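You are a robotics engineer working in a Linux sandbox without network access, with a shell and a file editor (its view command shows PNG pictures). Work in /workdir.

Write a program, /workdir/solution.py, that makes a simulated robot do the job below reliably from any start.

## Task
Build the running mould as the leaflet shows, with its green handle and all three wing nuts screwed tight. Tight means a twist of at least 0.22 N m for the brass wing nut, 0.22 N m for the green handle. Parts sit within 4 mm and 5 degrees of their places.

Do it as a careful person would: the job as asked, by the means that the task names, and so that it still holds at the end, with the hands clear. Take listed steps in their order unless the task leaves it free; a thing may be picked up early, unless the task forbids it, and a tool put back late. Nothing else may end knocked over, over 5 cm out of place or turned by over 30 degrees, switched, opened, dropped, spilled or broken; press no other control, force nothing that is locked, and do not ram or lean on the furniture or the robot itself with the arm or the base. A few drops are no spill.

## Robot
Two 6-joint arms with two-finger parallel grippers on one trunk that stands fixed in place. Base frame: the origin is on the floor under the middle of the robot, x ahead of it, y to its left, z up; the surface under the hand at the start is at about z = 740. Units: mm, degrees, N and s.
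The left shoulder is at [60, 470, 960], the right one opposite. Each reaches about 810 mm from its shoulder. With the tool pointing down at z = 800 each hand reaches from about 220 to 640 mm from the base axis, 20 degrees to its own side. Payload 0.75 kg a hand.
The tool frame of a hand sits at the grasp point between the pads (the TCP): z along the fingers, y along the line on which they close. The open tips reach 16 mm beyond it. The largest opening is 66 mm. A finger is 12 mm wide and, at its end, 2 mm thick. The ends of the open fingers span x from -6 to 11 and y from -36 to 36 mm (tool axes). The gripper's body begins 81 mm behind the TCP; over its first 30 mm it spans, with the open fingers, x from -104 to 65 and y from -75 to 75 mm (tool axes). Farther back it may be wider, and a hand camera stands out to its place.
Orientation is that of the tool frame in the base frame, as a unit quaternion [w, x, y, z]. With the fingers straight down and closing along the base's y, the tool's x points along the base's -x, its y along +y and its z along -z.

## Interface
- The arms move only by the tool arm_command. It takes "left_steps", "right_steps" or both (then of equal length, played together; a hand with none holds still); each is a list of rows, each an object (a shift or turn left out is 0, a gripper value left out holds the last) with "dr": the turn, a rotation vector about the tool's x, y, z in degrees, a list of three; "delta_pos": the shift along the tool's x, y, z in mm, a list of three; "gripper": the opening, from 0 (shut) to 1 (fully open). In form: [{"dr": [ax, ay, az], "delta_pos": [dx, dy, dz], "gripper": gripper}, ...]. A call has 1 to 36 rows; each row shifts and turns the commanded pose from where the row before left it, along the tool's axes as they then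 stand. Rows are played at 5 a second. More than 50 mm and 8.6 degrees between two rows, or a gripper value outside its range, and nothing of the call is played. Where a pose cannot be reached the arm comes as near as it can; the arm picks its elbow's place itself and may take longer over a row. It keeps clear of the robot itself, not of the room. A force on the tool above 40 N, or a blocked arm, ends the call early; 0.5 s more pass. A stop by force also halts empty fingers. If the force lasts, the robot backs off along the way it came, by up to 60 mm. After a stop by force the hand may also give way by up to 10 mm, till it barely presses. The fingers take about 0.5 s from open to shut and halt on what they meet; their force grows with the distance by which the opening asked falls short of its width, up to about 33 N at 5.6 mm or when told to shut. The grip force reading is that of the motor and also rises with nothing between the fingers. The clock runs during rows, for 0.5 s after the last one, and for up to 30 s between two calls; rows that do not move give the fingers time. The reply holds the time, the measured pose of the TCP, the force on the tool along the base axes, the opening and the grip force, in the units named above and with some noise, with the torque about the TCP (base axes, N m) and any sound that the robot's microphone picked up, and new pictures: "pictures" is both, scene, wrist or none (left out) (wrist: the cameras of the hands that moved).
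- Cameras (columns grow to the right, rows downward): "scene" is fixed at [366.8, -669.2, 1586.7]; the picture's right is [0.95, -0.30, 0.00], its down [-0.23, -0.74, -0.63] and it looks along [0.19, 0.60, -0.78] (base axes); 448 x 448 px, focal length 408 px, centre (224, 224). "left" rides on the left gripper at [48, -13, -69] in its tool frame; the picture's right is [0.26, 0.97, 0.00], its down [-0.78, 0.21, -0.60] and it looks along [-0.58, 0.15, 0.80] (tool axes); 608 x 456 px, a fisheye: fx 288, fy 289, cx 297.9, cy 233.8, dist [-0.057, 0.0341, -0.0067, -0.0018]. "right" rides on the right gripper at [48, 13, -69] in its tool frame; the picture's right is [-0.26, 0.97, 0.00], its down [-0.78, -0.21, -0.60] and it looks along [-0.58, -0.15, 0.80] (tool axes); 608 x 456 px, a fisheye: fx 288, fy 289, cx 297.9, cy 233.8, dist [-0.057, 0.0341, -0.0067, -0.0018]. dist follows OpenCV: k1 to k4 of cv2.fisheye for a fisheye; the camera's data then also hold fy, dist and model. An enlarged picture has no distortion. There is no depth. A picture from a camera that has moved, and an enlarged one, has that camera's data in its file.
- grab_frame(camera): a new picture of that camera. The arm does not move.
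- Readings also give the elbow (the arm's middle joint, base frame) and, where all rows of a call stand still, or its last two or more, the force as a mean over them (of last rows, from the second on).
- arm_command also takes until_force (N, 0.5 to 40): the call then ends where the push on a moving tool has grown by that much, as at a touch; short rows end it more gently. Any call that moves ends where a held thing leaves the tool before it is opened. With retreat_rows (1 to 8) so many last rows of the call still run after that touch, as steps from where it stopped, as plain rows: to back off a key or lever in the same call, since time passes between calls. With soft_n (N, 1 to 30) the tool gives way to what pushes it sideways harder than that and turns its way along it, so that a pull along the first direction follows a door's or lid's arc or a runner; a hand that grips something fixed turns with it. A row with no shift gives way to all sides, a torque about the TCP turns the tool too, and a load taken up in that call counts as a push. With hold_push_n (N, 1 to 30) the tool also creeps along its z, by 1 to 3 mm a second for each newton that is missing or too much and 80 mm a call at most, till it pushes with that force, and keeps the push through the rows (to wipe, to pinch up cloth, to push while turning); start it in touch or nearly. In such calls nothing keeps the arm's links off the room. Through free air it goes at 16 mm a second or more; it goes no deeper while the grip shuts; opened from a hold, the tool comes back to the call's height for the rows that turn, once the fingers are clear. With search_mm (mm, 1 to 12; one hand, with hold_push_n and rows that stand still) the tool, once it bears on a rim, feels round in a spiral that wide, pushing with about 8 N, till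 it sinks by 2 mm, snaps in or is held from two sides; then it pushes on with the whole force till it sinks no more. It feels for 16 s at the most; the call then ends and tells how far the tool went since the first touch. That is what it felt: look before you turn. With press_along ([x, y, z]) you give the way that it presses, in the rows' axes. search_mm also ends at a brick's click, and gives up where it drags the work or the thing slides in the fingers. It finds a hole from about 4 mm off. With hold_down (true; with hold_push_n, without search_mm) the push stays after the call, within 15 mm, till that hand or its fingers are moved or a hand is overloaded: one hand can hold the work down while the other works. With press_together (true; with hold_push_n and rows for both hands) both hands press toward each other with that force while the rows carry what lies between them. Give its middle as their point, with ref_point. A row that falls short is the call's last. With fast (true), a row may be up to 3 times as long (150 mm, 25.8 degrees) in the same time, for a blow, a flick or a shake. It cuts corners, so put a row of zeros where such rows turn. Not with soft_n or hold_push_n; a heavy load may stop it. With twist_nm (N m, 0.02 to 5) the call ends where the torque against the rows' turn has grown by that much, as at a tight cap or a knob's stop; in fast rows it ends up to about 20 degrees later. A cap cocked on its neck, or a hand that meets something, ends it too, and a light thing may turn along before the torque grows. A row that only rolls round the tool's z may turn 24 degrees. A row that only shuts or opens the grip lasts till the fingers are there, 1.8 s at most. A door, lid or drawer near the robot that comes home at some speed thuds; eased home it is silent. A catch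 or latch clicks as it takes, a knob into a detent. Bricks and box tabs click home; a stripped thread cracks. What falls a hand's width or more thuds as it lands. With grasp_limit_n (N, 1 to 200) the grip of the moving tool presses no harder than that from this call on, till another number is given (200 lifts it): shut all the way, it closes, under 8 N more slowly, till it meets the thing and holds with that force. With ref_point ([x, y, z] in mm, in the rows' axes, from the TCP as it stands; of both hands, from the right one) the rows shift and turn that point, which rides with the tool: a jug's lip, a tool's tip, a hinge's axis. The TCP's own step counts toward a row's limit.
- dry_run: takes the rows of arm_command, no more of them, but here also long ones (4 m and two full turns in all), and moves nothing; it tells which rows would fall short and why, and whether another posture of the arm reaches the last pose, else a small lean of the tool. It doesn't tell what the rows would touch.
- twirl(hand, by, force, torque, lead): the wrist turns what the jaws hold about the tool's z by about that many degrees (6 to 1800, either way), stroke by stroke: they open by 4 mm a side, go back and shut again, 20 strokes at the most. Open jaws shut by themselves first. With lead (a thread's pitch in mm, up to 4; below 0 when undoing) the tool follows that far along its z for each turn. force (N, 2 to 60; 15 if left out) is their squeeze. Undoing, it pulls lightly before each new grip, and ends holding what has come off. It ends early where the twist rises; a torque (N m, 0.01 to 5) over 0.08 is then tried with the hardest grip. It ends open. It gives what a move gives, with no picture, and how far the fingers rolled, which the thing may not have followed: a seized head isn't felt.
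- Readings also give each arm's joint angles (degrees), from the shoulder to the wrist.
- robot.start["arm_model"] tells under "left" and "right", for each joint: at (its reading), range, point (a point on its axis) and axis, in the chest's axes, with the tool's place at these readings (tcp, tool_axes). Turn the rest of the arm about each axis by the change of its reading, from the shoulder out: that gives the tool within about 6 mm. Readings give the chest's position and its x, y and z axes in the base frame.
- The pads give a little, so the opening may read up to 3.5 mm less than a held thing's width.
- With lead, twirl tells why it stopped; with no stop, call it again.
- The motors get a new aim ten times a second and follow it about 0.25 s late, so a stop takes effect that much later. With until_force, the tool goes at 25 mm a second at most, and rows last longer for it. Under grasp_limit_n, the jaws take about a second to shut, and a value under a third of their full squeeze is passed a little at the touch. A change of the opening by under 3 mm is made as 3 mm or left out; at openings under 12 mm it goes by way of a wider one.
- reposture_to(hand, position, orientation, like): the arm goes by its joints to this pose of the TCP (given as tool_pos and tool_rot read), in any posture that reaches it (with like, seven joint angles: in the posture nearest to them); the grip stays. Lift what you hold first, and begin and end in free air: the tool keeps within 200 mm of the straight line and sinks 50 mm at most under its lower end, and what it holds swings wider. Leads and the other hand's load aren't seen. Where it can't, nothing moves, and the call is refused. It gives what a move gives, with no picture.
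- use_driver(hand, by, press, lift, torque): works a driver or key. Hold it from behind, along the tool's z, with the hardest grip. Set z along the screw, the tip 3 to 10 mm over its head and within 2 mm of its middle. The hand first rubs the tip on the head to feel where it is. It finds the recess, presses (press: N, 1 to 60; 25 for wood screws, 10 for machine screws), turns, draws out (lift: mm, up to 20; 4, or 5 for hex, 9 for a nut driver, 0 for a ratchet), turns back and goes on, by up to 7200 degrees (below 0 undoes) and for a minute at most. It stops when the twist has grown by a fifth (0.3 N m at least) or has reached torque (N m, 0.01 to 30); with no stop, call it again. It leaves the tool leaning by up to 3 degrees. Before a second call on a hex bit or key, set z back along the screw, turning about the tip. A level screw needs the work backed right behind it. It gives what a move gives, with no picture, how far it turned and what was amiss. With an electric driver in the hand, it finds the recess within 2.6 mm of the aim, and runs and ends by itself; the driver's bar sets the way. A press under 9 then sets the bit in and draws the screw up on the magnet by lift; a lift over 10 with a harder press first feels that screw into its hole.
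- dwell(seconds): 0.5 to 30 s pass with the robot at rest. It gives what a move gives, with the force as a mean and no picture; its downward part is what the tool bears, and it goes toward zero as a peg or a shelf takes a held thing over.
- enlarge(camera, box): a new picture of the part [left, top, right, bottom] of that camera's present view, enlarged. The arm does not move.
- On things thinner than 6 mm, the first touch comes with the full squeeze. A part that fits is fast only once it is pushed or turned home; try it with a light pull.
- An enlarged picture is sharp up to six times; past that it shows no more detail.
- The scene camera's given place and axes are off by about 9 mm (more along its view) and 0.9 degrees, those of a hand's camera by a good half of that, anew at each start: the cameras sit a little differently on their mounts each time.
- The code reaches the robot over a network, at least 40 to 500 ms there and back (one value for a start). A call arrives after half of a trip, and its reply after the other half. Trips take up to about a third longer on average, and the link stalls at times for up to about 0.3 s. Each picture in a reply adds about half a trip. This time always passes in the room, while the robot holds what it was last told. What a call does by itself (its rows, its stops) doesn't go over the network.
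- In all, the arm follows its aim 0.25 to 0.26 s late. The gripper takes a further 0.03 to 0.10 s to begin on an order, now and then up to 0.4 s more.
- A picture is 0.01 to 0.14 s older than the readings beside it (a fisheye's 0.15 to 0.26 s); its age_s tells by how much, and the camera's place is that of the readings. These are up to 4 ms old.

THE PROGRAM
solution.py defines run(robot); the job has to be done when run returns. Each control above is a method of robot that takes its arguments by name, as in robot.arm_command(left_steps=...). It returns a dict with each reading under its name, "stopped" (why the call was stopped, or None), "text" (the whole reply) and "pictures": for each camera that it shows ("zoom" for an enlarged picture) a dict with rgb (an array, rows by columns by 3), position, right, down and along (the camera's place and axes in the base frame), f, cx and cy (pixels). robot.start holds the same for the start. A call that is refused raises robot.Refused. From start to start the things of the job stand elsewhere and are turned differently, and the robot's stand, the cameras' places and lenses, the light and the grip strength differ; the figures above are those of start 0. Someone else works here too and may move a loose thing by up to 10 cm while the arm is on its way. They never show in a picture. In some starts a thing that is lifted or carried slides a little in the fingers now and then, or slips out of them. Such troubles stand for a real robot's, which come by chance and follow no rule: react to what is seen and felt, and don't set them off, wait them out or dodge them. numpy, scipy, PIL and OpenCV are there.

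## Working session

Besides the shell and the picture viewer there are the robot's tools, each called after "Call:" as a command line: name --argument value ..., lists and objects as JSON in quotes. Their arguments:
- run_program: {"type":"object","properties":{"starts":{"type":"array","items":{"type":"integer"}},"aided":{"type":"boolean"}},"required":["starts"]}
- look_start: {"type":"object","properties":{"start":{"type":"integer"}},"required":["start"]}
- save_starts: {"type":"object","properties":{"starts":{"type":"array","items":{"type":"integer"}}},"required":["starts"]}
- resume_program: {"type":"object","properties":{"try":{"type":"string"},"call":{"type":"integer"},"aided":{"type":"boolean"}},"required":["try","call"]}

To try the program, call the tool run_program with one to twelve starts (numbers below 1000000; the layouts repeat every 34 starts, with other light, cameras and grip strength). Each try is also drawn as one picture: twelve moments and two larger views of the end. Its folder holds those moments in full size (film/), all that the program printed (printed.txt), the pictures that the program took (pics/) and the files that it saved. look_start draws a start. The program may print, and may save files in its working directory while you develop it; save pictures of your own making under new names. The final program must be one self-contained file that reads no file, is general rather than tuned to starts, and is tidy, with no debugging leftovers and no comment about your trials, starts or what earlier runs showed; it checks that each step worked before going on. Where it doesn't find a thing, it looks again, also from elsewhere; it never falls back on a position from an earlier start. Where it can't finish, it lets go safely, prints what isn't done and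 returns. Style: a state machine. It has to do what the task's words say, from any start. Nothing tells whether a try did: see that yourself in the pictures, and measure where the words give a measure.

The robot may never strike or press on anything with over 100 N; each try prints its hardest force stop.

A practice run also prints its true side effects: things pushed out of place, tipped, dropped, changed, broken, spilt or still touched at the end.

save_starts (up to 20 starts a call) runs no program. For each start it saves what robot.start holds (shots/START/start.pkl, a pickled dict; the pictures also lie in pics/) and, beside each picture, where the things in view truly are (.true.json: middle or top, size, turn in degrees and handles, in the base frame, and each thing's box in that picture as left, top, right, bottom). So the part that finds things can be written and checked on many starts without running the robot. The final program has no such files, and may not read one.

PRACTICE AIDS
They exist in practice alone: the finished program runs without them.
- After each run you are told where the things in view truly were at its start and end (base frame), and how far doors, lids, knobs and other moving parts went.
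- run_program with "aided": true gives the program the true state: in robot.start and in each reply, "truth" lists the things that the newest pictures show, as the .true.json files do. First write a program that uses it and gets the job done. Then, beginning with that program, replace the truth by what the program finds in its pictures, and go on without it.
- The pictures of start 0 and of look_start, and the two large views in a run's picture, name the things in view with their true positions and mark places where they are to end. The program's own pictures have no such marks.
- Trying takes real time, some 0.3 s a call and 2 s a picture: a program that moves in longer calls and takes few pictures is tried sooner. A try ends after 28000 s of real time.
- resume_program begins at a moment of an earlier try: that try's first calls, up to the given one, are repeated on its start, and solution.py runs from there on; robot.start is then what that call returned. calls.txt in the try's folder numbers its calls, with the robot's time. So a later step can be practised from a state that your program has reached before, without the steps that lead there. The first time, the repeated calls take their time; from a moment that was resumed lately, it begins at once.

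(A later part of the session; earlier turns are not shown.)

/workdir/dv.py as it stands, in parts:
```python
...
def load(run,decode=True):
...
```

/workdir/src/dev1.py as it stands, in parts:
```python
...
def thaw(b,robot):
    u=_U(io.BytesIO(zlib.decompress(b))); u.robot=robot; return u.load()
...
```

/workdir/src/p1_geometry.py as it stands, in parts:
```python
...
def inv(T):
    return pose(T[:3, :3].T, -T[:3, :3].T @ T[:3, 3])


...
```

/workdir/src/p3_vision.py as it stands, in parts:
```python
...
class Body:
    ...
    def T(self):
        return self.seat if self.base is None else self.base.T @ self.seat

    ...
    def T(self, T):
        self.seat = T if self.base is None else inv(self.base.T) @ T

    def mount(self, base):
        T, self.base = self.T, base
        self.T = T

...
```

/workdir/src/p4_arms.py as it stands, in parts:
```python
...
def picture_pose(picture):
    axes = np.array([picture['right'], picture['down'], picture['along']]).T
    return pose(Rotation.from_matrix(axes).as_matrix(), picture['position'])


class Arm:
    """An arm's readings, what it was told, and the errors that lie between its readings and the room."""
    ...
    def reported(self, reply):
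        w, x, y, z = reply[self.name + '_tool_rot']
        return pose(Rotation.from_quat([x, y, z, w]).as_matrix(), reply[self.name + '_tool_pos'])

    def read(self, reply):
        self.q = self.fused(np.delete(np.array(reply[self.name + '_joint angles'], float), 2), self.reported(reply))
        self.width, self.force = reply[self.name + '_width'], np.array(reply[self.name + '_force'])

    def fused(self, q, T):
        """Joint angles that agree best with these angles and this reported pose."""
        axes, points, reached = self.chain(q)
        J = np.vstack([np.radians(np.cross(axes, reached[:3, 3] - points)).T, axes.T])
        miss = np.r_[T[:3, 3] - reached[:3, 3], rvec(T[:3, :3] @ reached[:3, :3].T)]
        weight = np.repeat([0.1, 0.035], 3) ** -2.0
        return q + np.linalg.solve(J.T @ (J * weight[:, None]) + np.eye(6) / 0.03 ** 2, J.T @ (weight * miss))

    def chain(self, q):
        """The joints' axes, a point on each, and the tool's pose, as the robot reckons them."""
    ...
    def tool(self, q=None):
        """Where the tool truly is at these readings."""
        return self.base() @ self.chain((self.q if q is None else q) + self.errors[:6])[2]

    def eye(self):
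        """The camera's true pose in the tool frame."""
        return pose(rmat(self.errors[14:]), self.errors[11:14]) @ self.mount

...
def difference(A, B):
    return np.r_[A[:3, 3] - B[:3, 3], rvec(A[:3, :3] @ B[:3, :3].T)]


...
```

```bash
cd /workdir; cat src/p8_handling.py src/p9_building.py
```

```text
# ---------------------------------------------------------------- handling the parts

SEEN = 0.36
NEAR = 14.0


class Lost(Setback):
    """A part is not where it was taken to be."""

    def __init__(self, body, why):
        super().__init__(f'the {body.name} {why}')
        self.body = body


def levelled(T, z):
    return pose(rz(azimuth(T[:3, 0])), [T[0, 3], T[1, 3], z])


def best_fit(views, body, known, starts, loose, reaches=(8, 4, 2)):
    """Fits the body from each of these poses, leaves it at the best and returns its score."""
    twins = [body.at(T) for T in starts]
    scores = [refine(views, twin, known, reaches, loose) for twin in twins]
    best = int(np.argmax(np.array(scores) + 0.01 * (np.arange(len(scores)) == 0)))
    body.T = twins[best].T
    return scores[best]


class Handler(Rig):
    """Looks for the parts, picks them up, passes them on and puts them down."""

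    def others(self, *bodies):
        return [body for body in self.bodies if body not in bodies]

    def named(self, name):
        return [body for body in self.bodies if body.name == name]

    def glance(self, arm):
        """A picture from the arm at rest; it also tells how the load sits in the fingers."""
        self.play(arm, [arm.aim])
        view = self.view(arm)
        if arm.load:
            self.inspect(arm, view)
        return view

    def inspect(self, arm, view):
        body, tool = arm.load, arm.tool(view.q)
        if arm.width < 0.5 * arm.grasp.width:
            arm.load = None
            raise Lost(body, 'has slipped out of the fingers')
        loose, known = slack([3, 1, 3], [2, 6, 2], tool[:3, :3]), self.others(body)
        slides = [pose(None, by * X) for by in (0, -3, 3)]
        score = best_fit([view], body, known, [tool @ slide @ arm.hold for slide in slides], loose)
        if score < 0.85 * arm.sureness:
            slides = [pose(ry(tip), x * X + z * Z) for tip, x, z in itertools.product((0, -9, 9), (0, -6, 6), (0, -4, 4))]
            score = best_fit([view], body, known, [body.T] + [tool @ slide @ arm.hold for slide in slides], loose)
        trace(self, 'inspect', body.name, f'{score:.2f}', difference(inv(tool) @ body.T, arm.hold), arm.width)
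        arm.hold, arm.sureness = inv(tool) @ body.T, score
        arm.grasp = arm.grasp.at(inv(arm.hold))

    def confirm(self, view, body):
        """Fits a part that lies on the bench to a new picture."""
        before, known = body.T, self.others(body)
        score = refine([view], body, known)
        if score < 0.55:
            shifts = [shifted(before, by) for by in circle(4, 6)] + [shifted(before, by) for by in circle(9, 10)]
            score = best_fit([view], body, known, [body.T] + shifts, None)
        trace(self, 'confirm', body.name, f'{score:.2f}', difference(body.T, before))
        if score < SEEN:
            body.T = before
            raise Lost(body, 'is not where it was')

    def vantage(self, arm, body, distance, taken=()):
        """A posture from which the arm's camera sees a body well, and not as these views do."""
        cameras = []
        for bearing, height, roll in itertools.product(range(0, 360, 30), (45, 60, 80), range(0, 360, 30)):
            back = rz(bearing) @ ry(-height) @ X
            if all(angle_between(back, view.centre - body.centre) > 30 for view in taken):
                cameras.append(frame(-back, rz(roll) @ X, body.centre + distance * back) @ pose(rx(-12)))
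        cameras = np.array(cameras)
        tools = cameras @ inv(arm.eye())
        postures = arm.postures(tools)
        cost = strain(arm, tools) + np.nan_to_num(np.abs(postures - arm.q) @ [1, 1, 1, 0.5, 0.5, 0.3]) / 150
        points, found = apply(body.T, probes(body.name)[0][:40]), []
        for index in np.argsort(cost)[:min(40, np.isfinite(cost).sum())]:
            if self.clearance(arm, postures[index]) > 25:
                blinds = [arm.hand(tools[index], whole=False)] + ([arm.load.at(tools[index] @ arm.hold)] if arm.load else [])
                seen = View(arm.picture, cameras[index], blinds).sees(points, self.others(body, arm.load)).mean()
                found.append((cost[index] + 4 * (1 - seen), postures[index]))
        return min(found, key=lambda f: f[0], default=(np.inf, None))

    def look_round(self, body, count, distance):
        """Pictures of a body's place from several sides."""
        views = []
        for _ in range(count):
            options = [(*self.vantage(arm, body, distance, views), arm) for arm in self.arms]
            cost, goal, arm = min(options, key=lambda option: option[0] + bool(option[2].load))
            if np.isfinite(cost):
                self.go(arm, goal)
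                views.append(self.glance(arm))
        return views

    def locate(self, body):
        """Finds a part again, first round its last place and then on the whole bench."""
        riders = [other for other in self.bodies if other.base is body]
        known = self.others(body, *riders)
        around = np.clip(body.centre[:2] + [[-160], [160]], *WORK_AREA)
        found = find(self.look_round(body, 4, 200 + body.shape.radius), body.name, around, self.bench, known)
        if not found:
            found = find(self.survey(), body.name, WORK_AREA, self.bench, known)
        if not found:
            raise Lost(body, 'is nowhere to be seen')
        trace(self, 'located', body.name, found[0].score, difference(found[0].T, body.T))
        body.T = found[0].T

    def park(self, arm):
        self.go(arm, PARK)

    def reach(self, arm, T):
        """Takes the tool to a pose by a free way; the other arm makes room."""
        self.park(self.other(arm))
        self.go(arm, self.posture(arm, T))

    def place(self, arm, T, within=1.2, speed=60.0):
        self.line(arm, T, speed)
        return self.settle(arm, T, within, 3)

    def take(self, arm, body, grasp):
        """Closes the fingers on a part that they stand round."""
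        self.grip(arm, 0)
        if not -6 < arm.width - grasp.width < 4:
            width = arm.width
            self.grip(arm, grasp.opening)
            raise Lost(body, f'was not gripped as meant: the fingers closed to {width:.0f} mm')
        seen, meant = inv(arm.tool()) @ body.T, inv(grasp.T)
        tip = rvec(seen[:3, :3] @ meant[:3, :3].T)[1]
        slide = apply(seen @ grasp.T, np.zeros(3)) * [1, 0, 1]
        arm.load, arm.hold, arm.sureness = body, pose(ry(tip), slide) @ meant, 0.55
        arm.grasp = grasp.at(inv(arm.hold))

    def pick(self, arm, body, grasp):
        self.grip(arm, grasp.opening)
        self.reach(arm, backed(body.T @ grasp.T, RISE))
        self.confirm(self.glance(arm), body)
        self.place(arm, backed(body.T @ grasp.T, NEAR))
        self.confirm(self.glance(arm), body)
        self.line(arm, body.T @ grasp.T, 30)
        if self.settle(arm, body.T @ grasp.T, 0.8, 3) > 4:
            raise Lost(body, 'could not be reached: the fingers met something')
        self.take(arm, body, grasp)
        self.line(arm, shifted(arm.tool(), RISE * Z))
        self.glance(arm)

    def let_go(self, arm, aloft=False):
        self.grip(arm, arm.grasp.opening)
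        arm.load = None
        self.line(arm, backed(arm.tool(), RISE, aloft))

    def put(self, arm, T):
        body = arm.load
        self.reach(arm, shifted(T, RISE * Z) @ inv(arm.hold))
        self.glance(arm)
        self.place(arm, shifted(T, 6 * Z) @ inv(arm.hold))
        self.line(arm, shifted(T, -Z) @ inv(arm.hold), 15)
        self.let_go(arm)
        body.T = T
        self.confirm(self.glance(arm), body)

    def hand_over(self, giver, T, taker, grasp):
        body = giver.load
        self.reach(giver, T @ inv(giver.hold))
        self.glance(giver)
        self.grip(taker, grasp.opening)
        self.go(taker, self.posture(taker, backed(body.T @ grasp.T, RISE, True)))
        for back in (RISE, NEAR):
            self.place(taker, backed(body.T @ grasp.T, back, True))
            before = body.T
            score = refine([self.glance(taker)], body, self.others(body), loose=slack(2, 2))
            trace(self, 'taker sees', score, difference(body.T, before))
            giver.hold = inv(giver.tool()) @ (body.T if score > SEEN else before)
        self.place(taker, body.T @ grasp.T, 1.0, 30)
        self.take(taker, body, grasp)
        self.let_go(giver, True)
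        self.glance(taker)

    def bring(self, body, goals=None, costs=0.0):
        """Moves a part till a hand holds it ready for one of the goals; returns that last step."""
        for _ in range(10):
            step, *later = Plan(self, body, goals, costs).steps()
            trace(self, show([step] + later))
            if step.kind == START:
                body.T = step.T
                self.pick(step.arm, body, step.grasp)
            elif step.kind == DOWN:
                self.put(step.arm, step.T)
            elif step.kind == AIR:
                self.hand_over(step.arm, step.T, later[0].arm, later[0].grasp)
            else:
                return step
        raise Setback(f'the {body.name} does not get to its place')


# ---------------------------------------------------------------- building the mould

STUD_TOPS = dict(centre=('slipper', [0, 8, 83.6]), low=('slipper', [-110, 0, 90.8]), high=('slipper', [110, 0, 102.8]),
                 stock=('stock', [0, 132, 102.7]))
HOLES = dict(stock=[[0, 0, 18], [0, 22, 18]], template=[[0, 0, 70], [0, 132, 70]], brace=[[-89, 0, 0], [89, 0, 0]])
FEELERS = np.vstack([np.zeros((2, 3)), circle(0.9, 5)[[0, 2, 4, 1, 3]], circle(1.7, 5)[[1, 3, 0, 2, 4]]])
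PITCH, ROLL = 1.25, 160.0


class Builder(Handler):
    """Puts the parts on the slipper's studs."""

    @property
    def slipper(self):
        return self.named('slipper')[0]

    def stud(self, name):
        part, top = STUD_TOPS[name]
        return apply(levelled(self.named(part)[0].T, BENCH), top)

    def track(self, views):
        """Fits the slipper and what is mounted on it to new pictures."""
        slipper, before = self.slipper, levelled(self.slipper.T, BENCH)
        riders = {body: levelled(body.seat, body.height) for body in self.bodies if body.base is slipper}
        loose = {slipper: slack([4, 4, 0.3], [0.2, 0.2, 3]), **{body: slack([0.7, 0.7, 0.3], [0.3, 0.3, 1]) for body in riders}}

        def attempt(T):
            slipper.T = T
            for body, seat in riders.items():
                body.seat = seat
            scores = np.array(list(fit(views, loose, self.others(*loose)).values()))
            return scores.prod(1).sum() / (scores[:, 1].sum() + 5)

        score = attempt(before)
        if score < 0.5:
            starts = [shifted(turned(before, rz(yaw), views[0].centre), by) for yaw in (0, -3, 3) for by in [0, *circle(5, 6)]]
            score = attempt(max(starts, key=attempt))
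        trace(self, 'track', score, difference(slipper.T, before), *[f'{b.name} {difference(b.seat, s)[[0,1,5]]}' for b, s in riders.items() if b.name == 'stock'])
        if score < SEEN:
            slipper.T = before
            raise Lost(slipper, 'is not where it was')

    def watch(self, arm):
        view = self.glance(arm)
        self.track([view])
        return view

    def lower(self, arm, seat, gates, aside=0.0):
        """Lets the load down to its seat; at each gate, a height above the seat, it has to slip over something."""
        body, holes = arm.load, np.array(HOLES[arm.load.name], float)

        def tool(height, off=0):
            return seat() @ pose(None, height * Z + off) @ inv(arm.hold)

        def height():
            trace(self, 'holes', *(apply(inv(seat()) @ body.T, holes) - holes), 'F', arm.force)
            return (apply(inv(seat()) @ body.T, holes) - holes)[:, 2].max()

        self.reach(arm, tool(max(gates[0] + 25, 90 * bool(aside)), aside * X))
        self.watch(arm)
        self.line(arm, tool(gates[0] + 8, aside * X))
        for gate in gates:
            for off in FEELERS:
                self.place(arm, tool(gate + 4, off), 1.5, 25)
                self.watch(arm)
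                self.settle(arm, tool(gate + 3, off), 0.7, tips=apply(arm.hold, holes))
                height()
                self.line(arm, tool(gate - 6, off), 15)
                self.watch(arm)
                if height() < gate - 2:
                    break
            else:
                raise Setback(f'the {body.name} does not go over its studs')
        self.line(arm, tool(-2), 20)
        self.watch(arm)
        if height() > 4:
            raise Setback(f'the {body.name} does not go home')
        self.let_go(arm)
        body.T = seat()
        body.mount(self.slipper)
        body.height = body.seat[2, 3]
        self.watch(arm)

    def upright(self, arm, point, roll):
        """The tool's pose with the load upright at a point and the wrist rolled so far clockwise."""
        outward = (point - arm.shoulder) * [1, 1, 0]
        T = frame(-Z, np.cross(Z, outward), point) @ pose(rz(roll)) @ arm.hold
        return pose(levelled(T, 0)[:3, :3], point) @ inv(arm.hold)

    def brace_seat(self, post, flip):
        ends = self.stud(post), self.stud('stock')
        middle = (ends[0] + ends[1]) / 2
        return pose(rz(azimuth(ends[1] - ends[0]) + flip), [*middle[:2], ends[0][2] - 19])
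```

```bash
cd /workdir; cat src/dev1.py src/x1.py src/x2.py src/e8.py mk.py sv.py lib.py; ls runs; ls runs/024_start0 | head -30; cat start0/pics/000_scene.true.json 2>/dev/null | head -50; ls shots/0
```

```text
import pickle, time, io, base64, zlib
np.set_printoptions(precision=2,suppress=True,linewidth=170)
class _P(pickle.Pickler):
    def persistent_id(s,o):
        if isinstance(o,type) and globals().get(o.__name__) is o and o.__module__==Arm.__module__: return ('g',o.__name__)
        if isinstance(o,Log): return ('robot',0)
        if isinstance(o,View): return ('view',0)
        if isinstance(o,np.ndarray) and o.ndim==3 and o.dtype==np.uint8: return ('img',o.shape)
        if isinstance(o,Shape):
            for k,v in SHAPES.items():
                if v is o: return ('shape',k)
class _U(pickle.Unpickler):
    def persistent_load(s,p): return globals()[p[1]] if p[0]=='g' else s.robot if p[0]=='robot' else None if p[0]=='view' else np.broadcast_to(np.uint8(0),p[1]) if p[0]=='img' else SHAPES[p[1]]
def freeze(o):
    f=io.BytesIO(); _P(f).dump(o); return zlib.compress(f.getvalue())
def thaw(b,robot):
    u=_U(io.BytesIO(zlib.decompress(b))); u.robot=robot; return u.load()
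class Log:
    def __init__(s,robot,n=0):
        s.r=robot; s.n=n; s.Refused=robot.Refused; s.start=robot.start; s.rig=None; s.add('start',{},robot.start,None)
    def add(s,name,kw,r,state):
        d={k:v for k,v in r.items() if k not in('pictures','text')}; d['_before']=state
        if name not in ('arm_command','grab_frame') or r.get('stopped') or len(kw)>1: d['text']=r.get('text')
        d['pictures']={c:{k:(v if k!='rgb' else cv2.imencode('.png',v)[1]) for k,v in p.items()} for c,p in (r.get('pictures') or {}).items()}
        with open('log.pkl','ab') as f: pickle.dump((s.n,name,kw,d),f)
        s.n+=1; s.last=r
    def __getattr__(s,name):
        def f(**kw):
            state=freeze(s.rig) if s.rig else None
            r=getattr(s.r,name)(**kw); s.add(name,kw,r,state)
            for a in s.rig.arms if s.rig else []:
                if a.name+'_steps' in kw or kw.get('hand')==a.name: a.was=(a.aim,a.sent,bool(r.get('stopped')))
            return r
        return f
def restore(robot,cls=None):
    robot=Log(robot,CALL); rig=thaw(base64.b64decode(STATE),robot); robot.rig=rig
    if cls: rig.__class__=cls
    for a in rig.arms:
        a.read(robot.start)
        if not hasattr(a,'sent'): a.told(a.aim); a.adrift=True
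        elif a.adrift and hasattr(a,'was'): a.aim,a.sent,a.adrift=a.was
    return rig
def say(rig,*a): print(f'[{rig.robot.n-1}]',*a,flush=True)
def finish(rig): rig.robot.dwell(seconds=0.5)
def trace(rig,*a):
    if hasattr(rig.robot,'last'): say(rig,*[f'{x:.2f}' if isinstance(x,float) else x for x in a])
def show(steps): return ' '.join(f"{s.arm.name[0]}{'SGDA'[s.kind]}({s.T[0,3]:.0f},{s.T[1,3]:.0f}|t{angle_between((s.T@s.grasp.T)[:3,2],-Z):.0f})" for s in steps)
def run(robot):
    rig=restore(robot,Builder); S=rig.slipper; st=rig.named('stock')[0]; te=rig.named('template')[0]
    P,c=sites(rig,S); say(rig,c[:3],gap(P[0],S.T))
    if gap(P[0],S.T)[0]>1 and CALL==70: 
        s=rig.bring(S,P,c); rig.put(s.arm,s.T)
    seat_=lambda: levelled(S.T,BENCH)@seat(CENTRE_STUD,0)
    s=rig.bring(st,[seat_()]); rig.lower(s.arm,seat_,[65.6,21.5])
    seat_=lambda: levelled(st.T,BENCH)
    s=rig.bring(te,[seat_()]); rig.lower(s.arm,seat_,[32.7,14],4)
    h=rig.named('handle')[0]
    s=rig.bring(h,[pose(rz(a),rig.stud('centre')) for a in range(0,360,30)])
    finish(rig)
def run(robot):
    rig=restore(robot,Builder); arm=rig.arms[0]; S=rig.slipper; b=arm.load; rig.resume(arm)
    seat_=lambda: levelled(S.T,BENCH)@seat(CENTRE_STUD,0)
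    def tool(h,off=0): return seat_()@pose(None,h*Z+off)@inv(arm.hold)
    def where(): return apply(inv(seat_())@b.T,[0,0,18])-[0,0,18]
    for off in (4*X,-3*Y,2*X,-2*X,2*Y,X,-Y,0*X):
        rig.line(arm,tool(69,off)); rig.watch(arm); s=f'{off} above {where()}'; stall=0
        for i in range(9):
            h=where()[2]; rig.follow(arm,[rig.posture(arm,tool(h-2.5-stall,off))],0.1); w=where(); s+=f' {w.round(1)}'
            stall=stall+1 if h-w[2]<1 else 0
            if stall>1 or w[2]<52: break
        say(rig,s,arm.force); rig.watch(arm); say(rig,'seen',where())
        rig.line(arm,tool(69,where()*[1,1,0]),20)
    finish(rig)
def run(robot):
    robot=Log(robot); rig=Rig(robot)
    views=rig.survey(); ok=calibrate(rig.arms,views)
    pickle.dump(([a.errors for a in rig.arms],[(v.arm.name,v.q,v.T) for v in views]),open('cal.pkl','wb'))
    rig.bench=bench_outline(views); s=str(ok)
    for n,c in (('leaflet',1),('stock',1),('slipper',1),('brace',2),('template',1),('rest',1),('handle',1),('nut',3)):
        F=find(views,n,LEAFLET_AREA if n=='leaflet' else WORK_AREA,rig.bench,rig.bodies,c); rig.bodies+=F
        s+=f' {n[:4]} '+' '.join(f'{b.score:.2f}' for b in F)+(' MISSING' if len(F)<c else '')
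    print(s); robot.rig=rig; finish(rig)
"""python mk.py exp.py RUN CALL : builds solution.py that resumes with the state after that call"""
from lib import *
exp,run,call=sys.argv[1],sys.argv[2],int(sys.argv[3])
L=dv.load(run,False)
nxt=[d for d in L if d['_n']==call+1 and d.get('_before')]
if nxt: st=nxt[0]['_before']
else:
    assert call==70
    rig=rig_of(run)
    st=freeze(rig)
src=''.join(open(f).read() for f in sorted(glob.glob('src/p[1-9]*.py')))+open('src/dev1.py').read()
open('solution.py','w').write(src+f'CALL={call}\nSTATE={base64.b64encode(st)!r}\n'+''.join(open(f).read() for f in exp.split(',')))
print(len(st),'bytes of state')
"""python sv.py RUN n1 n2 ... : draws the views of these calls with the state that followed"""
from lib import *
run=sys.argv[1]; L=dv.load(run); ims=[]; ns=[int(n) for n in sys.argv[2:] if n[0]!='-']; raw='-r' in sys.argv
for n in ns:
    v,rig=view_at(L,n)
    later=[d for d in L if d['_n']==n+1]
    if later: rig=thaw(later[0]['_before'],None)
    for a in rig.arms:
        if a.load: a.load.T=a.tool(v.q if a.name==v.arm.name else None)@a.hold
    im=draw(v,[] if raw else [b for b in rig.bodies if b.name!='leaflet'],k=2)
    if v.lens is not None and '-f' not in sys.argv: im=im[150:850,250:950]
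    ims.append(cv2.resize(im,(700,int(700*im.shape[0]/im.shape[1])),interpolation=cv2.INTER_AREA))
dv.save('tmp/a.png',ims,2 if len(ims)<5 else 3,1.0 if len(ims)<5 else 0.72,ns)
import sys,pickle,glob,json,time
sys.path.insert(0,'/workdir')
import dv
for f in sorted(glob.glob('/workdir/src/p[1-9]*.py')): exec(compile(open(f).read(),f,'exec'))
def draw(v,bodies,col=(255,255,0),k=2,hide=None):
    im=cv2.resize(dv.bright(v.rgb),None,fx=k,fy=k,interpolation=cv2.INTER_CUBIC)
    for b in bodies:
        i,sh,e=edge_points(v,b,hide or bodies,5/k)
        for u in (v.project(apply(b.T,e[:,0]+sh[:,None]*(e[:,1]-e[:,0])))+0.5)*k-0.5: cv2.circle(im,tuple((u*8).round().astype(int)),4,col,-1,cv2.LINE_AA,3)
    return im
def survey_of(run):
    L=dv.load(run); arms={h:Arm(h,L[0]) for h in('left','right')}; E,VT=pickle.load(open(f'/workdir/runs/{run}/cal.pkl','rb'))
    for a,e in zip(arms.values(),E): a.errors=e
    V=[]
    for d,(h,q,T) in zip([d for d in L if d['_name']=='grab_frame'],VT):
        a=arms[h]; v=View(d['pictures'][h],T,[a.hand(T@inv(a.eye()),66,False)]); v.arm,v.q,v.width=a,q,66; V.append(v)
    return list(arms.values()),V,L
NAMES={'mould slipper':'slipper','mould stock':'stock','zinc template':'template','red brace':'brace','green handle':'handle','brass wing nut':'nut','template rest':'rest','leaflet':'leaflet'}
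def truth_of(L):
    out=[]
    for d in L:
        for t in d.get('truth') or []:
            if not any(t['name']==o['name'] and norm(np.subtract(t['centre'],o['centre']))<8 for o in out): out.append(t)
    return out
RUNS=sorted(r.split('/')[-1] for r in glob.glob('/workdir/runs/009_*')+glob.glob('/workdir/runs/010_*')+glob.glob('/workdir/runs/017_*')+glob.glob('/workdir/runs/018_*'))
RUNS.sort(key=lambda r:int(r.split('start')[1]))
exec(open('/workdir/src/dev1.py').read())
def state_at(L,n):
    """the rig as it was before call n"""
    return thaw([d for d in L if d['_n']==n][0]['_before'],None)
def view_at(L,n):
    d=[d for d in L if d['_n']==n][0]; rig=thaw(d['_before'],None); h=d['_kw']['camera']; arm=[a for a in rig.arms if a.name==h][0]
    if 'left_tool_pos' in d: arm.read(d)
    if d['_name']=='grab_frame':
        p=d['pictures'][h]; q=arm.fused(arm.q,picture_pose(p)@inv(arm.mount)); v=View(p,arm.camera(q),[arm.hand(arm.tool(q),whole=False),rig.other(arm).hand()])
    else:
        p=d['pictures']['zoom']; q=arm.q; v=View(p,arm.camera(q)@inv(arm.chain(q)[2]@arm.mount)@picture_pose(p),[arm.hand(arm.tool(q),whole=False),rig.other(arm).hand()])
    v.arm,v.q,v.width=arm,q,arm.width
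    return v,rig
def rig_of(run):
    import os
    f=f'/workdir/tmp/rig_{run}.pkl'
    if not os.path.exists(f):
        A,V,L=survey_of(run); rig=Builder.__new__(Builder); rig.robot=Log.__new__(Log); rig.arms=A; rig.random=np.random.default_rng(0)
        rig.bodies=[Body(n,SHAPES[n],T) for n,T in pickle.load(open(f'/workdir/tmp/det_{run}.pkl','rb'))]
        rig.bench=bench_outline(V); rig.reserved=[]
        for a in A: a.read(L[70]); a.told(a.aim_for(a.q)); a.adrift=True
        open(f,'wb').write(freeze(rig))
    return thaw(open(f,'rb').read(),Log.__new__(Log))
001_start0
004_start0
005_start11
005_start17
005_start20
005_start3
006_start0
006_start16
007_start0
008_start0
009_start0
009_start1
010_start11
010_start13
010_start17
010_start20
010_start24
010_start27
010_start3
010_start30
010_start33
010_start5
010_start7
010_start9
011_start13
012_start13
013_start13
014_start13
015_start13
016_start13
017_start10
017_start12
017_start14
017_start15
017_start16
017_start18
017_start2
017_start4
017_start6
017_start8
018_start19
018_start21
018_start22
018_start23
018_start25
018_start26
018_start28
018_start29
018_start31
018_start32
019_start0
020_start0
021_start0
022_start0
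023_start0
024_start0
calls.txt
film
film.png
log.pkl
pics
printed.txt
solution.py
pics
start.pkl
```

```bash
cd /workdir; ls start0/pics shots/0/pics; cat shots/0/pics/000_scene.true.json | head -80; cat dv.py; cat runs/024_start0/printed.txt | cut -c1-400
```

```text
shots/0/pics:
000_left.json
000_left.png
000_left.true.json
000_right.json
000_right.png
000_right.true.json
000_scene.json
000_scene.png
000_scene.true.json

start0/pics:
000_left.json
000_left.png
000_right.json
000_right.png
000_scene.json
000_scene.png
{"time_s": 0.0, "things": [{"name": "mould slipper", "centre": [542.0, 8.0, 791.0], "size": [260.0, 50.0, 103.0], "yaw": -57.0, "tilt": 0, "foot_top_z": [740.0, 843.0], "box": [171, 169, 259, 245]}, {"name": "mould stock", "centre": [481.0, 213.0, 791.0], "size": [18.0, 221.0, 103.0], "yaw": -78.0, "tilt": 0, "foot_top_z": [740.0, 843.0], "box": [133, 131, 208, 183]}, {"name": "zinc template", "centre": [455.0, 308.0, 789.0], "size": [23.0, 177.0, 70.0], "yaw": -93.0, "tilt": 0, "foot_top_z": [754.0, 824.0], "box": [153, 120, 187, 143]}, {"name": "red brace", "centre": [476.0, -281.0, 746.0], "size": [206.0, 24.0, 12.0], "yaw": 84.0, "tilt": 0, "foot_top_z": [740.0, 752.0], "box": [208, 274, 237, 363]}, {"name": "red brace", "centre": [578.0, -306.0, 746.0], "size": [206.0, 24.0, 12.0], "yaw": 95.0, "tilt": 0, "foot_top_z": [740.0, 752.0], "box": [246, 272, 297, 358]}, {"name": "green handle", "centre": [621.0, -153.0, 757.0], "size": [36.0, 36.0, 44.0], "yaw": 7.0, "tilt": 77, "foot_top_z": [734.0, 779.0], "box": [253, 243, 274, 259]}, {"name": "brass wing nut", "centre": [362.0, 53.0, 748.0], "size": [41.0, 15.0, 19.0], "yaw": -103.0, "tilt": 90, "foot_top_z": [740.0, 755.0], "box": [139, 209, 147, 222]}, {"name": "brass wing nut", "centre": [365.0,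 -423.0, 748.0], "size": [41.0, 15.0, 19.0], "yaw": -66.0, "tilt": 90, "foot_top_z": [740.0, 755.0], "box": [179, 387, 196, 406]}, {"name": "brass wing nut", "centre": [673.0, -384.0, 748.0], "size": [41.0, 15.0, 19.0], "yaw": -175.0, "tilt": 90, "foot_top_z": [740.0, 755.0], "box": [314, 325, 332, 338]}, {"name": "template rest", "centre": [456.0, 308.0, 781.0], "size": [60.0, 195.0, 82.0], "yaw": -93.0, "tilt": 0, "foot_top_z": [740.0, 822.0], "box": [126, 123, 190, 161]}]}import sys,pickle,glob,cv2,numpy as np
sys.path.insert(0,'/workdir/src')
np.set_printoptions(precision=2,suppress=True,linewidth=170)
def load(run,decode=True):
    out=[]
    with open(f'/workdir/runs/{run}/log.pkl','rb') as f:
        while True:
            try: n,name,kw,d=pickle.load(f)
            except EOFError: break
            if decode:
                for p in d.get('pictures',{}).values(): p['rgb']=cv2.imdecode(p['rgb'],1)
            d['_name']=name; d['_kw']=kw; d['_n']=n; out.append(d)
    return out
def save(path,ims,cols=3,scale=1.0,labels=None):
    ims=[cv2.resize(i,None,fx=scale,fy=scale,interpolation=cv2.INTER_AREA if scale<1 else cv2.INTER_CUBIC) for i in ims]
    ims=[i if i.ndim==3 else np.dstack([i]*3) for i in ims]
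    h=max(i.shape[0] for i in ims); w=max(i.shape[1] for i in ims); rows=-(-len(ims)//cols)
    M=np.zeros((h*rows,w*min(cols,len(ims)),3),np.uint8)
    for k,i in enumerate(ims):
        y,x=k//cols*h,k%cols*w; M[y:y+i.shape[0],x:x+i.shape[1]]=i
        if labels: cv2.putText(M,str(labels[k]),(x+3,y+14),0,0.45,(255,255,0),1)
    cv2.imwrite(path,M[...,::-1])
def bright(im,g=0.7): return (255*(im/255.)**g).astype(np.uint8)
from kin0 import *
def pin(p,P):
    c=(P-p['position'])@np.array([p['right'],p['down'],p['along']]).T
    return np.stack([p['f']*c[...,0]/c[...,2]+p['cx'],p['f']*c[...,1]/c[...,2]+p['cy']],-1)
def rect(p,T,o,a,b,ra,rb,s=5,proj=None,step=10):
    A,B=np.meshgrid(np.arange(ra[0],ra[1],1/s),np.arange(rb[1],rb[0],-1/s))
    P=np.array(o)+A[...,None]*np.array(a)+B[...,None]*np.array(b); P=P@T[:3,:3].T+T[:3,3]
    u=(proj or pin)(p,P).astype(np.float32)-0.5
    im=bright(cv2.remap(p['rgb'],u[...,0],u[...,1],cv2.INTER_CUBIC)); ov=im.copy()
    for x in range(int(np.ceil(ra[0]/step))*step,int(ra[1]),step):
        X=int((x-ra[0])*s); cv2.line(ov,(X,0),(X,9999),(255,255,255),1); cv2.putText(im,str(x),(X-8,10),0,0.35,(255,255,0))
    for y in range(int(np.ceil(rb[0]/step))*step,int(rb[1]),step):
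        Y=int((rb[1]-y)*s); cv2.line(ov,(0,Y),(9999,Y),(255,255,255),1); cv2.putText(im,str(y),(0,Y+4),0,0.35,(255,255,0))
    return cv2.addWeighted(im,0.8,ov,0.2,0)
def pnp(p,obj,img):
    K=np.array([[p['f'],0,p['cx']],[0,p['f'],p['cy']],[0,0,1]])
    ok,r,t=cv2.solvePnP(np.array(obj,float),np.array(img,float),K,None,flags=cv2.SOLVEPNP_SQPNP)
    return campose(p)@pose(cv2.Rodrigues(r)[0],t.ravel())
def back(p,u,z):
    d=np.array([p['right'],p['down'],p['along']]).T@[(u[0]-p['cx'])/p['f'],(u[1]-p['cy'])/p['f'],1]
    return p['position']+d*(z-p['position'][2])/d[2]
[130] inspect stock 0.79 [ 1.62 -0.    1.5  -0.    2.12  0.02] 17.30
[130] track 0.79 [ 0.04  0.01 -0.06  0.04  0.04  0.  ]
[134] [4. 0. 0.] above [ 5.53 -0.62 66.7 ] [ 4.  -1.7 62.3] [ 4.3 -0.3 60.6] [ 4.2  0.9 60.7] [ 4.6  1.4 60.6] [ 1.  -2.4  5.8]
[136] inspect stock 0.75 [-0.17  0.02 -0.41 -0.01 -0.42 -0.01] 17.30
[136] track 0.82 [ 0.12 -0.16 -0.1   0.05  0.05 -0.  ]
[136] seen [ 5.92  1.01 60.88]
[140] inspect stock 0.75 [-0.01  0.03 -0.01  0.   -0.02 -0.02] 17.30
[140] track 0.78 [-0.08 -0.03 -0.09  0.05  0.07 -0.01]
[145] [-0. -3. -0.] above [ 0.85 -3.41 67.33] [ 0.  -2.  65.6] [ 0.1 -3.9 62.6] [ 0.5 -2.8 60.8] [ 1.3 -1.7 60.5] [ 1.2 -1.6 60.5] [ 0.8 -1.1  5.9]
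[147] inspect stock 0.76 [-0.47 -0.01 -0.6  -0.01 -0.75  0.01] 17.30
[147] track 0.81 [-0.08 -0.1  -0.09  0.04  0.06 -0.03]
[147] seen [ 2.66 -2.27 60.91]
[151] inspect stock 0.75 [-0.04 -0.02 -0.07  0.   -0.09  0.01] 17.30
[151] track 0.81 [ 0.08  0.31 -0.13  0.05  0.05  0.06]
[155] [2. 0. 0.] above [ 3.64 -1.47 67.1 ] [ 1.8 -0.5 63.5] [ 1.4 -0.5 60.9] [ 1.5  0.1 60.8] [ 1.7  0.9 60.7] [-2.2  2.1  4.9]
[157] inspect stock 0.76 [-0.06  0.   -0.06  0.01 -0.08 -0.01] 17.30
[157] track 0.81 [-0.09 -0.22 -0.18  0.06  0.05 -0.03]
[157] seen [ 2.97  0.64 60.65]
[161] inspect stock 0.75 [-0.03  0.01 -0.03 -0.   -0.07  0.  ] 17.30
[161] track 0.78 [-0.18 -0.06 -0.11  0.07  0.06  0.02]
[167] [-2. -0. -0.] above [-0.02 -2.58 66.66] [-1.2 -0.3 63.2] [-1.6 -0.7 60.6] [-1.9 -0.1 58. ] [-2.  -0.1 55.5] [-1.7 -0.2 52.8] [-2.2 -0.2 49.7] [ 1.2 -1.9  0.5]
[169] inspect stock 0.78 [-0.03  0.01  0.04 -0.    0.03 -0.01] 17.30
[169] track 0.80 [-0.1   0.14 -0.13  0.04  0.07 -0.05]
[169] seen [-0.64 -0.4  49.29]
[173] inspect stock 0.77 [-0.03  0.   -0.12 -0.01 -0.09 -0.01] 17.30
[173] track 0.79 [-0.63  1.52 -0.07  0.03  0.05  0.17]
[177] [0. 2. 0.] above [ 1.11  1.74 67.69] [-1.1  1.5 64.8] [-0.6  1.7 61.3] [ 1.1  3.6 60.7] [ 1.2  4.3 60.2] [ 0.8 -0.8  5.2]
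[179] inspect stock 0.75 [-0.55  0.03 -0.74 -0.01 -0.98 -0.  ] 17.30
[179] track 0.81 [ 0.11  0.13 -0.06  0.03  0.04 -0.  ]
[179] seen [ 2.61  3.42 60.89]
[183] inspect stock 0.76 [ 0.    0.   -0.03  0.   -0.02 -0.01] 17.30
[183] track 0.78 [-0.27 -0.01 -0.07  0.05  0.06  0.04]
[187] [1. 0. 0.] above [ 1.85 -0.83 67.01] [ 1.1 -0.2 63.9] [ 1.7  0.  61.2] [ 1.5  1.2 60.7] [ 1.7  1.8 60.7] [-0.3  0.8  3.4]
[189] inspect stock 0.77 [-0.07 -0.03 -0.05  0.01 -0.07  0.01] 17.30
[189] track 0.77 [ 0.28 -0.21 -0.15  0.04  0.05 -0.05]
[189] seen [ 3.29  1.29 60.57]
[193] inspect stock 0.77 [ 0.06  0.02  0.03 -0.01  0.03 -0.02] 17.30
[193] track 0.78 [-0.11  0.21 -0.17  0.06  0.08  0.01]
[198] [-0. -1. -0.] above [ 1.19 -2.   66.21] [-0.7 -0.7 61.1] [-0.5  0.8 59.9] [-0.5 -0.1 58.1] [-1.  -0.2 55.8] [-0.8 -1.9 52. ] [-2.7  6.6  0.6]
[200] inspect stock 0.77 [-0.1  -0.01 -0.03  0.01 -0.08  0.02] 17.30
[200] track 0.73 [-0.9   0.52  0.15 -0.09 -0.19 -0.02]
[200] seen [ 0.39 -0.79 51.99]
[204] inspect stock 0.76 [-0.01  0.01 -0.1  -0.   -0.06 -0.01] 17.30
[204] track 0.78 [-1.04  0.4  -0.04  0.02  0.04 -0.01]
[209] [0. 0. 0.] above [ 1.36  0.34 67.95] [-0.4 -0.7 64.2] [-0.7 -0.3 59.9] [-0.8 -0.2 56.7] [-0.5 -0.2 53.8] [-0.5 -0.  51.2] [ 1.7 -1.5  1.5]
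[211] inspect stock 0.77 [-0.1  -0.   -0.01  0.01 -0.06  0.01] 17.30
[211] track 0.77 [-0.28 -0.23 -0.14  0.07  0.07 -0.02]
[211] seen [ 0.83 -0.37 50.75]
```

View /workdir/start0/pics/000_scene.png

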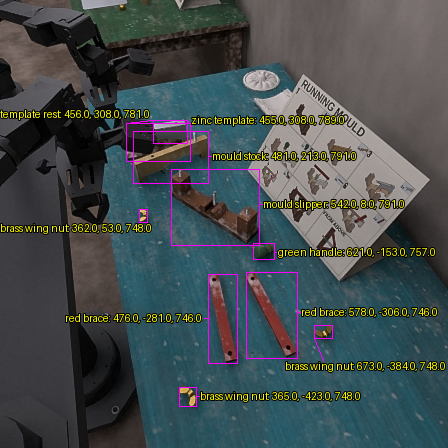

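```bash
cd /workdir; export OMP_NUM_THREADS=1 OPENBLAS_NUM_THREADS=1; cat > tmp/c1.py <<'E'
from lib import *
L=dv.load('024_start0',False)
for i,d in enumerate(L):
    if d['_name']=='grab_frame':
        rig=thaw(d['_before'],None); arm=rig.arms[0]; p=d['pictures']['left']
        Tp=picture_pose(p)@inv(arm.mount); q=arm.fused(arm.q,Tp)
        print(d['_n'],'left_tool_pos' in d,difference(Tp,arm.reported(L[i-1])),difference(arm.tool(q),arm.tool()), difference(arm.chain(arm.q)[2],arm.reported(L[i-1])))
print({k:v for k,v in p.items() if k!='rgb'}, L[i-1]['left_tool_rot'])
print(arm.mount)
L0=dv.load('009_start0',False); print({k:v for k,v in L0[0]['pictures']['left'].items() if k!='rgb'}, L0[0]['left_tool_rot'],L0[0]['left_tool_pos'])
E
timeout 100 python tmp/c1.py 2>&1 || (cd /workdir; PYTHONPATH=/workdir timeout 100 python tmp/c1.py)
```

```text
130 False [-0.66 -1.38  0.18 -0.14  0.1  -0.1 ] [-0.78 -1.04  0.24 -0.13  0.03 -0.06] [-0.01  0.02 -0.07 -0.04 -0.06 -0.06]
136 False [-0.79 -1.33 -0.   -0.14  0.16 -0.05] [-0.91 -1.07  0.04 -0.13  0.05 -0.06] [ 0.    0.1  -0.02 -0.03 -0.02 -0.01]
140 False [-0.56 -1.17  0.19 -0.06  0.12 -0.03] [-0.68 -0.86  0.2  -0.11  0.03 -0.04] [ 0.    0.01 -0.03 -0.   -0.03 -0.01]
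147 False [-0.69 -1.57  0.28 -0.07  0.06  0.  ] [-0.86 -1.11  0.31 -0.13  0.02 -0.07] [ 0.05 -0.09 -0.04  0.01 -0.08  0.04]
151 False [-0.76 -1.3   0.02 -0.1   0.21 -0.1 ] [-0.86 -1.02  0.03 -0.11  0.04 -0.07] [-0.03  0.06 -0.   -0.01  0.04 -0.03]
157 False [-0.85 -1.46 -0.06 -0.11  0.1   0.01] [-0.94 -1.04 -0.02 -0.11  0.05 -0.07] [-0.01 -0.06 -0.03 -0.03 -0.06  0.04]
161 False [-0.96 -1.42  0.1  -0.12  0.1  -0.  ] [-1.02 -1.1   0.14 -0.12  0.05 -0.07] [ 0.   -0.01 -0.06 -0.01 -0.06  0.04]
169 False [-0.93 -1.54 -0.13 -0.16  0.15 -0.1 ] [-1.09 -1.22 -0.07 -0.12  0.05 -0.09] [ 0.06  0.05 -0.01 -0.04 -0.   -0.04]
173 False [-0.81 -1.53  0.07 -0.04  0.14 -0.1 ] [-0.97 -1.17  0.05 -0.1   0.02 -0.1 ] [ 0.02  0.05  0.03  0.    0.01 -0.04]
179 False [-0.63 -1.22  0.29 -0.03  0.11 -0.02] [-0.71 -0.93  0.22 -0.12  0.03 -0.05] [-0.02  0.04  0.06  0.04 -0.03 -0.01]
183 False [-0.78 -1.76  0.23 -0.05  0.04 -0.08] [-0.95 -1.28  0.27 -0.14  0.01 -0.11] [ 0.03 -0.08 -0.03  0.05 -0.06  0.01]
189 False [-0.64 -1.78 -0.21 -0.09  0.14 -0.04] [-0.89 -1.23 -0.13 -0.14  0.04 -0.08] [ 0.05 -0.06 -0.01  0.01 -0.02 -0.  ]
193 False [-0.9  -1.63 -0.03  0.01  0.19  0.01] [-1.01 -1.14 -0.05 -0.11  0.05 -0.08] [-0.01 -0.08  0.03  0.07  0.03  0.05]
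200 False [-0.49 -1.14  0.18 -0.02  0.14  0.04] [-0.56 -0.83  0.08 -0.12  0.04 -0.03] [-0.07  0.    0.12  0.07 -0.03  0.05]
204 False [-0.96 -1.27  0.05 -0.13  0.17 -0.08] [-1.   -1.05  0.09 -0.11  0.05 -0.07] [-0.04  0.1  -0.05 -0.05  0.   -0.03]
211 False [-1.2  -1.38 -0.16 -0.15  0.11 -0.1 ] [-1.23 -1.17 -0.15 -0.11  0.07 -0.09] [-0.03  0.14  0.01 -0.06 -0.08 -0.04]
{'position': array([414.6, -26.1, 932.4]), 'right': array([-0.3 , -0.94,  0.17]), 'down': array([-0.95,  0.31,  0.05]), 'along': array([-0.1 , -0.14, -0.98]), 'f': 288.0, 'cx': 297.9, 'cy': 233.8, 'fy': 289.0, 'dist': array([-0.06,  0.03, -0.01, -0.  ]), 'model': 'fisheye', 'age_s': 0.169} [0.087, 0.922, -0.246, 0.286]
[[  0.26  -0.78  -0.58  47.93]
 [  0.97   0.21   0.15 -13.4 ]
 [  0.    -0.6    0.8  -69.22]
 [  0.     0.     0.     1.  ]]
{'position': array([ 296.8,   67.4, 1108.5]), 'right': array([-0.25,  0.97,  0.02]), 'down': array([0.79, 0.19, 0.59]), 'along': array([ 0.56,  0.16, -0.81]), 'f': 288.0, 'cx': 297.9, 'cy': 233.8, 'fy': 289.0, 'dist': array([-0.06,  0.03, -0.01, -0.  ]), 'model': 'fisheye', 'age_s': 0.176} [-0.008, 0.003, 1.0, 0.01] [343.7, 81.9, 1038.8]
```

```bash
cd /workdir; export OMP_NUM_THREADS=1 OPENBLAS_NUM_THREADS=1 PYTHONPATH=/workdir; cat > tmp/c1.py <<'E'
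from lib import *
for run in ('009_start0','019_start0','021_start0','024_start0','017_start4'):
    L=dv.load(run,False); print(run)
    L0=dv.load('009_start0' if run.endswith('t0') else run,False)
    A={h:Arm(h,L0[0]) for h in('left','right')}
    print('mounts',A['left'].mount[:3,3],A['right'].mount[:3,3])
    k=0
    for i,d in enumerate(L):
        if d['_name']=='grab_frame':
            h=d['_kw']['camera']; p=d['pictures'][h]; a=A[h]; k+=1
            M=inv(a.reported(L[i-1]))@picture_pose(p)
            if k%3==0: print(d['_n'],h,difference(M,a.mount),L[i-1][h+'_width'],L[i-1][h+'_tool_pos'],p['position'])
E
timeout 100 python tmp/c1.py
```

```text
Traceback (most recent call last):
  File "/workdir/tmp/c1.py", line 1, in <module>
    from lib import *
  File "/workdir/lib.py", line 3, in <module>
    import dv
  File "/workdir/dv.py", line 1, in <module>
    import sys,pickle,glob,cv2,numpy as np
ModuleNotFoundError: No module named 'cv2'
```

```bash
cd /workdir; echo $PYTHONPATH; export OMP_NUM_THREADS=1 OPENBLAS_NUM_THREADS=1 PYTHONPATH=/workdir:$PYTHONPATH; cat > env.sh <<'E'
export OMP_NUM_THREADS=1 OPENBLAS_NUM_THREADS=1 PYTHONPATH=/workdir:$PYTHONPATH
cd /workdir
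E
timeout 100 python tmp/c1.py
```

```text
009_start0
mounts [ 47.93 -13.4  -69.22] [ 47.4   12.37 -69.55]
11 left [-0.75  0.36 -0.46  0.03 -0.13 -0.03] 65.9 [526.1, 576.7, 930.9] [475.6 584.6 999. ]
20 left [ 0.1   1.67  0.2  -0.13 -0.14 -0.04] 65.9 [516.5, -13.7, 967.1] [ 497.9   -7.5 1049.7]
29 left [-0.59 -0.31 -0.25  0.03 -0.02 -0.04] 65.9 [296.0, 187.5, 951.2] [ 243.7  173.7 1017. ]
39 right [ 0.8  -0.01 -0.06  0.04  0.02 -0.13] 65.9 [349.1, -594.9, 952.2] [ 299.4 -605.1 1021.1]
48 right [ 0.5   0.52  0.38 -0.08  0.   -0.11] 65.9 [506.0, -316.2, 982.3] [ 499.  -272.  1054.7]
57 right [ 0.9   0.66  0.1  -0.01 -0.08 -0.2 ] 65.9 [572.5, -213.8, 952.0] [ 578.2 -213.3 1037.4]
66 right [ 0.32  0.61  0.05  0.02  0.   -0.14] 65.9 [537.8, -322.3, 991.4] [ 561.5 -311.3 1072.6]
019_start0
mounts [ 47.93 -13.4  -69.22] [ 47.4   12.37 -69.55]
89 left [-0.83  0.35  0.46  0.04 -0.11 -0.03] 49.6 [544.2, 17.3, 795.6] [494.1  74.  832.9]
105 left [-0.06 -0.05 -0.21 -0.09  0.   -0.02] 34.6 [484.7, 222.7, 847.4] [415.3 192.7 887.1]
119 left [-0.78  0.03  0.25 -0.11 -0.03 -0.03] 17.3 [456.2, -70.8, 893.4] [387.6 -41.6 933.4]
137 left [-0.58  0.32  0.19 -0.02 -0.   -0.08] 17.3 [460.8, -72.1, 837.0] [391.4 -42.2 875.3]
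021_start0
mounts [ 47.93 -13.4  -69.22] [ 47.4   12.37 -69.55]
116 left [-0.12  1.66 -0.54 -0.06  0.01  0.02] 17.3 [429.6, 213.2, 837.8] [437.2 225.8 921.9]
132 left [-0.02  1.31  0.44 -0.1  -0.05 -0.04] 17.3 [411.3, -42.4, 862.4] [418.6 -30.3 945.9]
142 left [ 0.14  1.2   0.07 -0.21 -0.04 -0.04] 17.3 [410.4, -42.0, 867.2] [418.  -30.  951.1]
155 left [ 0.34  1.57 -0.1  -0.18 -0.05 -0.08] 17.3 [411.9, -42.8, 864.7] [419.  -30.5 948.8]
169 left [ 0.18  1.71 -0.24 -0.14 -0.01  0.02] 17.3 [411.9, -42.3, 869.3] [419.1 -30.7 953.5]
188 left [-0.28  1.52  0.14 -0.14 -0.07 -0.1 ] 17.5 [406.9, -41.5, 836.0] [424.9 -34.2 918.5]
024_start0
mounts [ 47.93 -13.4  -69.22] [ 47.4   12.37 -69.55]
140 left [ 0.26  1.12  0.02 -0.11 -0.08 -0.04] 17.3 [407.5, -40.1, 865.6] [417.8 -29.3 949.5]
157 left [-0.03  1.47  0.13 -0.12 -0.03 -0.09] 17.3 [410.1, -43.4, 858.8] [418.2 -32.4 942.6]
173 left [ 0.22  1.58  0.14 -0.14 -0.11  0.03] 17.3 [411.2, -41.0, 865.7] [419.8 -30.2 949.6]
189 left [ 0.22  1.63  0.51 -0.15 -0.08 -0.05] 17.3 [410.0, -41.6, 858.5] [416.7 -29.6 942.1]
204 left [-0.05  1.29 -0.   -0.21 -0.09 -0.05] 17.3 [408.3, -39.0, 865.6] [415.  -26.9 949.5]
017_start4
mounts [ 47.68 -13.66 -69.35] [ 47.    12.35 -69.32]
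11 left [-0.49  0.79  0.26  0.04 -0.01 -0.05] 66.1 [526.4, 576.2, 930.0] [476.3 584.7 997.7]
20 left [0.35 1.64 0.2  0.02 0.05 0.06] 66.1 [518.7, -12.7, 966.7] [ 500.1   -5.8 1049.4]
29 left [ 0.14  0.08 -0.33  0.01  0.09 -0.07] 66.1 [297.0, 188.1, 951.4] [ 244.2  174.6 1017.4]
39 right [ 0.87  0.1  -0.06  0.07  0.04 -0.11] 66.1 [349.8, -594.2, 951.4] [ 300.  -604.3 1019.8]
48 right [ 1.15  0.57  0.14  0.02  0.08 -0.05] 66.1 [505.2, -315.9, 981.5] [ 498.1 -271.9 1054.2]
57 right [ 1.21  0.82 -0.15 -0.04  0.04 -0.01] 66.1 [573.9, -214.3, 951.4] [ 579.4 -213.8 1036.8]
66 right [ 0.73  0.74 -0.32 -0.05  0.1  -0.08] 66.1 [538.5, -324.2, 989.2] [ 562.4 -313.3 1070.5]
```

```bash
. /workdir/env.sh; cat > tmp/c1.py <<'E'
from lib import *
for runs in (['009_start0','019_start0','021_start0','024_start0'],['017_start4'],['010_start13','012_start13','013_start13','015_start13'],['018_start21']):
  for h in ('left','right'):
    rows=[];
    for run in runs:
        L=dv.load(run,False); a=Arm(h,dv.load(runs[0],False)[0])
        for i,d in enumerate(L):
            if d['_name']=='grab_frame' and d['_kw']['camera']==h and h+'_tool_pos' in L[i-1]:
                p=d['pictures'][h]; T=a.reported(L[i-1]); q=np.delete(np.array(L[i-1][h+'_joint angles'],float),2); q=a.fused(q,T); T=a.chain(q)[2]
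                rows.append((T,picture_pose(p),q))
    A=np.vstack([np.hstack([T[:3,:3],np.eye(3)]) for T,C,q in rows]); b=np.concatenate([C[:3,3]-T[:3,3] for T,C,q in rows])
    x=np.linalg.lstsq(A,b,rcond=None)[0]; r=(A@x-b).reshape(-1,3)
    x0=np.linalg.lstsq(A[:,:3],b,rcond=None)[0]; r0=(A[:,:3]@x0-b).reshape(-1,3)
    print(runs[0],h,len(rows),x,'rms',r.std(0),'const only',x0,r0.std(0))
E
timeout 100 python tmp/c1.py
```

```text
009_start0 left 57 [ 47.81 -12.68 -69.36   0.01  -0.79  -0.02] rms [0.18 0.15 0.15] const only [ 47.88 -12.33 -69.19] [0.23 0.32 0.17]
009_start0 right 11 [ 47.88  12.66 -69.49   0.28  -0.24   0.04] rms [0.13 0.06 0.14] const only [ 47.98  12.67 -69.41] [0.16 0.09 0.14]
017_start4 left 11 [ 47.94 -12.71 -69.51   0.1   -0.88  -0.22] rms [0.13 0.14 0.19] const only [ 47.74 -12.45 -69.41] [0.21 0.17 0.26]
017_start4 right 11 [ 47.78  12.68 -69.39   0.34  -0.36   0.14] rms [0.17 0.09 0.13] const only [ 47.94  12.72 -69.35] [0.22 0.1  0.15]
010_start13 left 23 [ 47.8  -12.71 -69.4   -0.65  -0.07  -0.04] rms [0.12 0.12 0.16] const only [ 48.05 -12.87 -69.46] [0.24 0.18 0.16]
010_start13 right 31 [ 47.82  12.69 -69.29  -0.2   -0.25   0.3 ] rms [0.15 0.12 0.18] const only [ 47.87  12.77 -69.54] [0.16 0.16 0.19]
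018_start21 left 11 [ 47.76 -12.61 -69.31  -0.46  -0.92  -0.  ] rms [0.11 0.07 0.17] const only [ 47.55 -12.46 -69.56] [0.27 0.18 0.21]
018_start21 right 11 [ 47.84  12.58 -69.35   0.2   -0.56   0.2 ] rms [0.13 0.08 0.11] const only [ 48.03  12.7  -69.38] [0.2  0.11 0.14]
```

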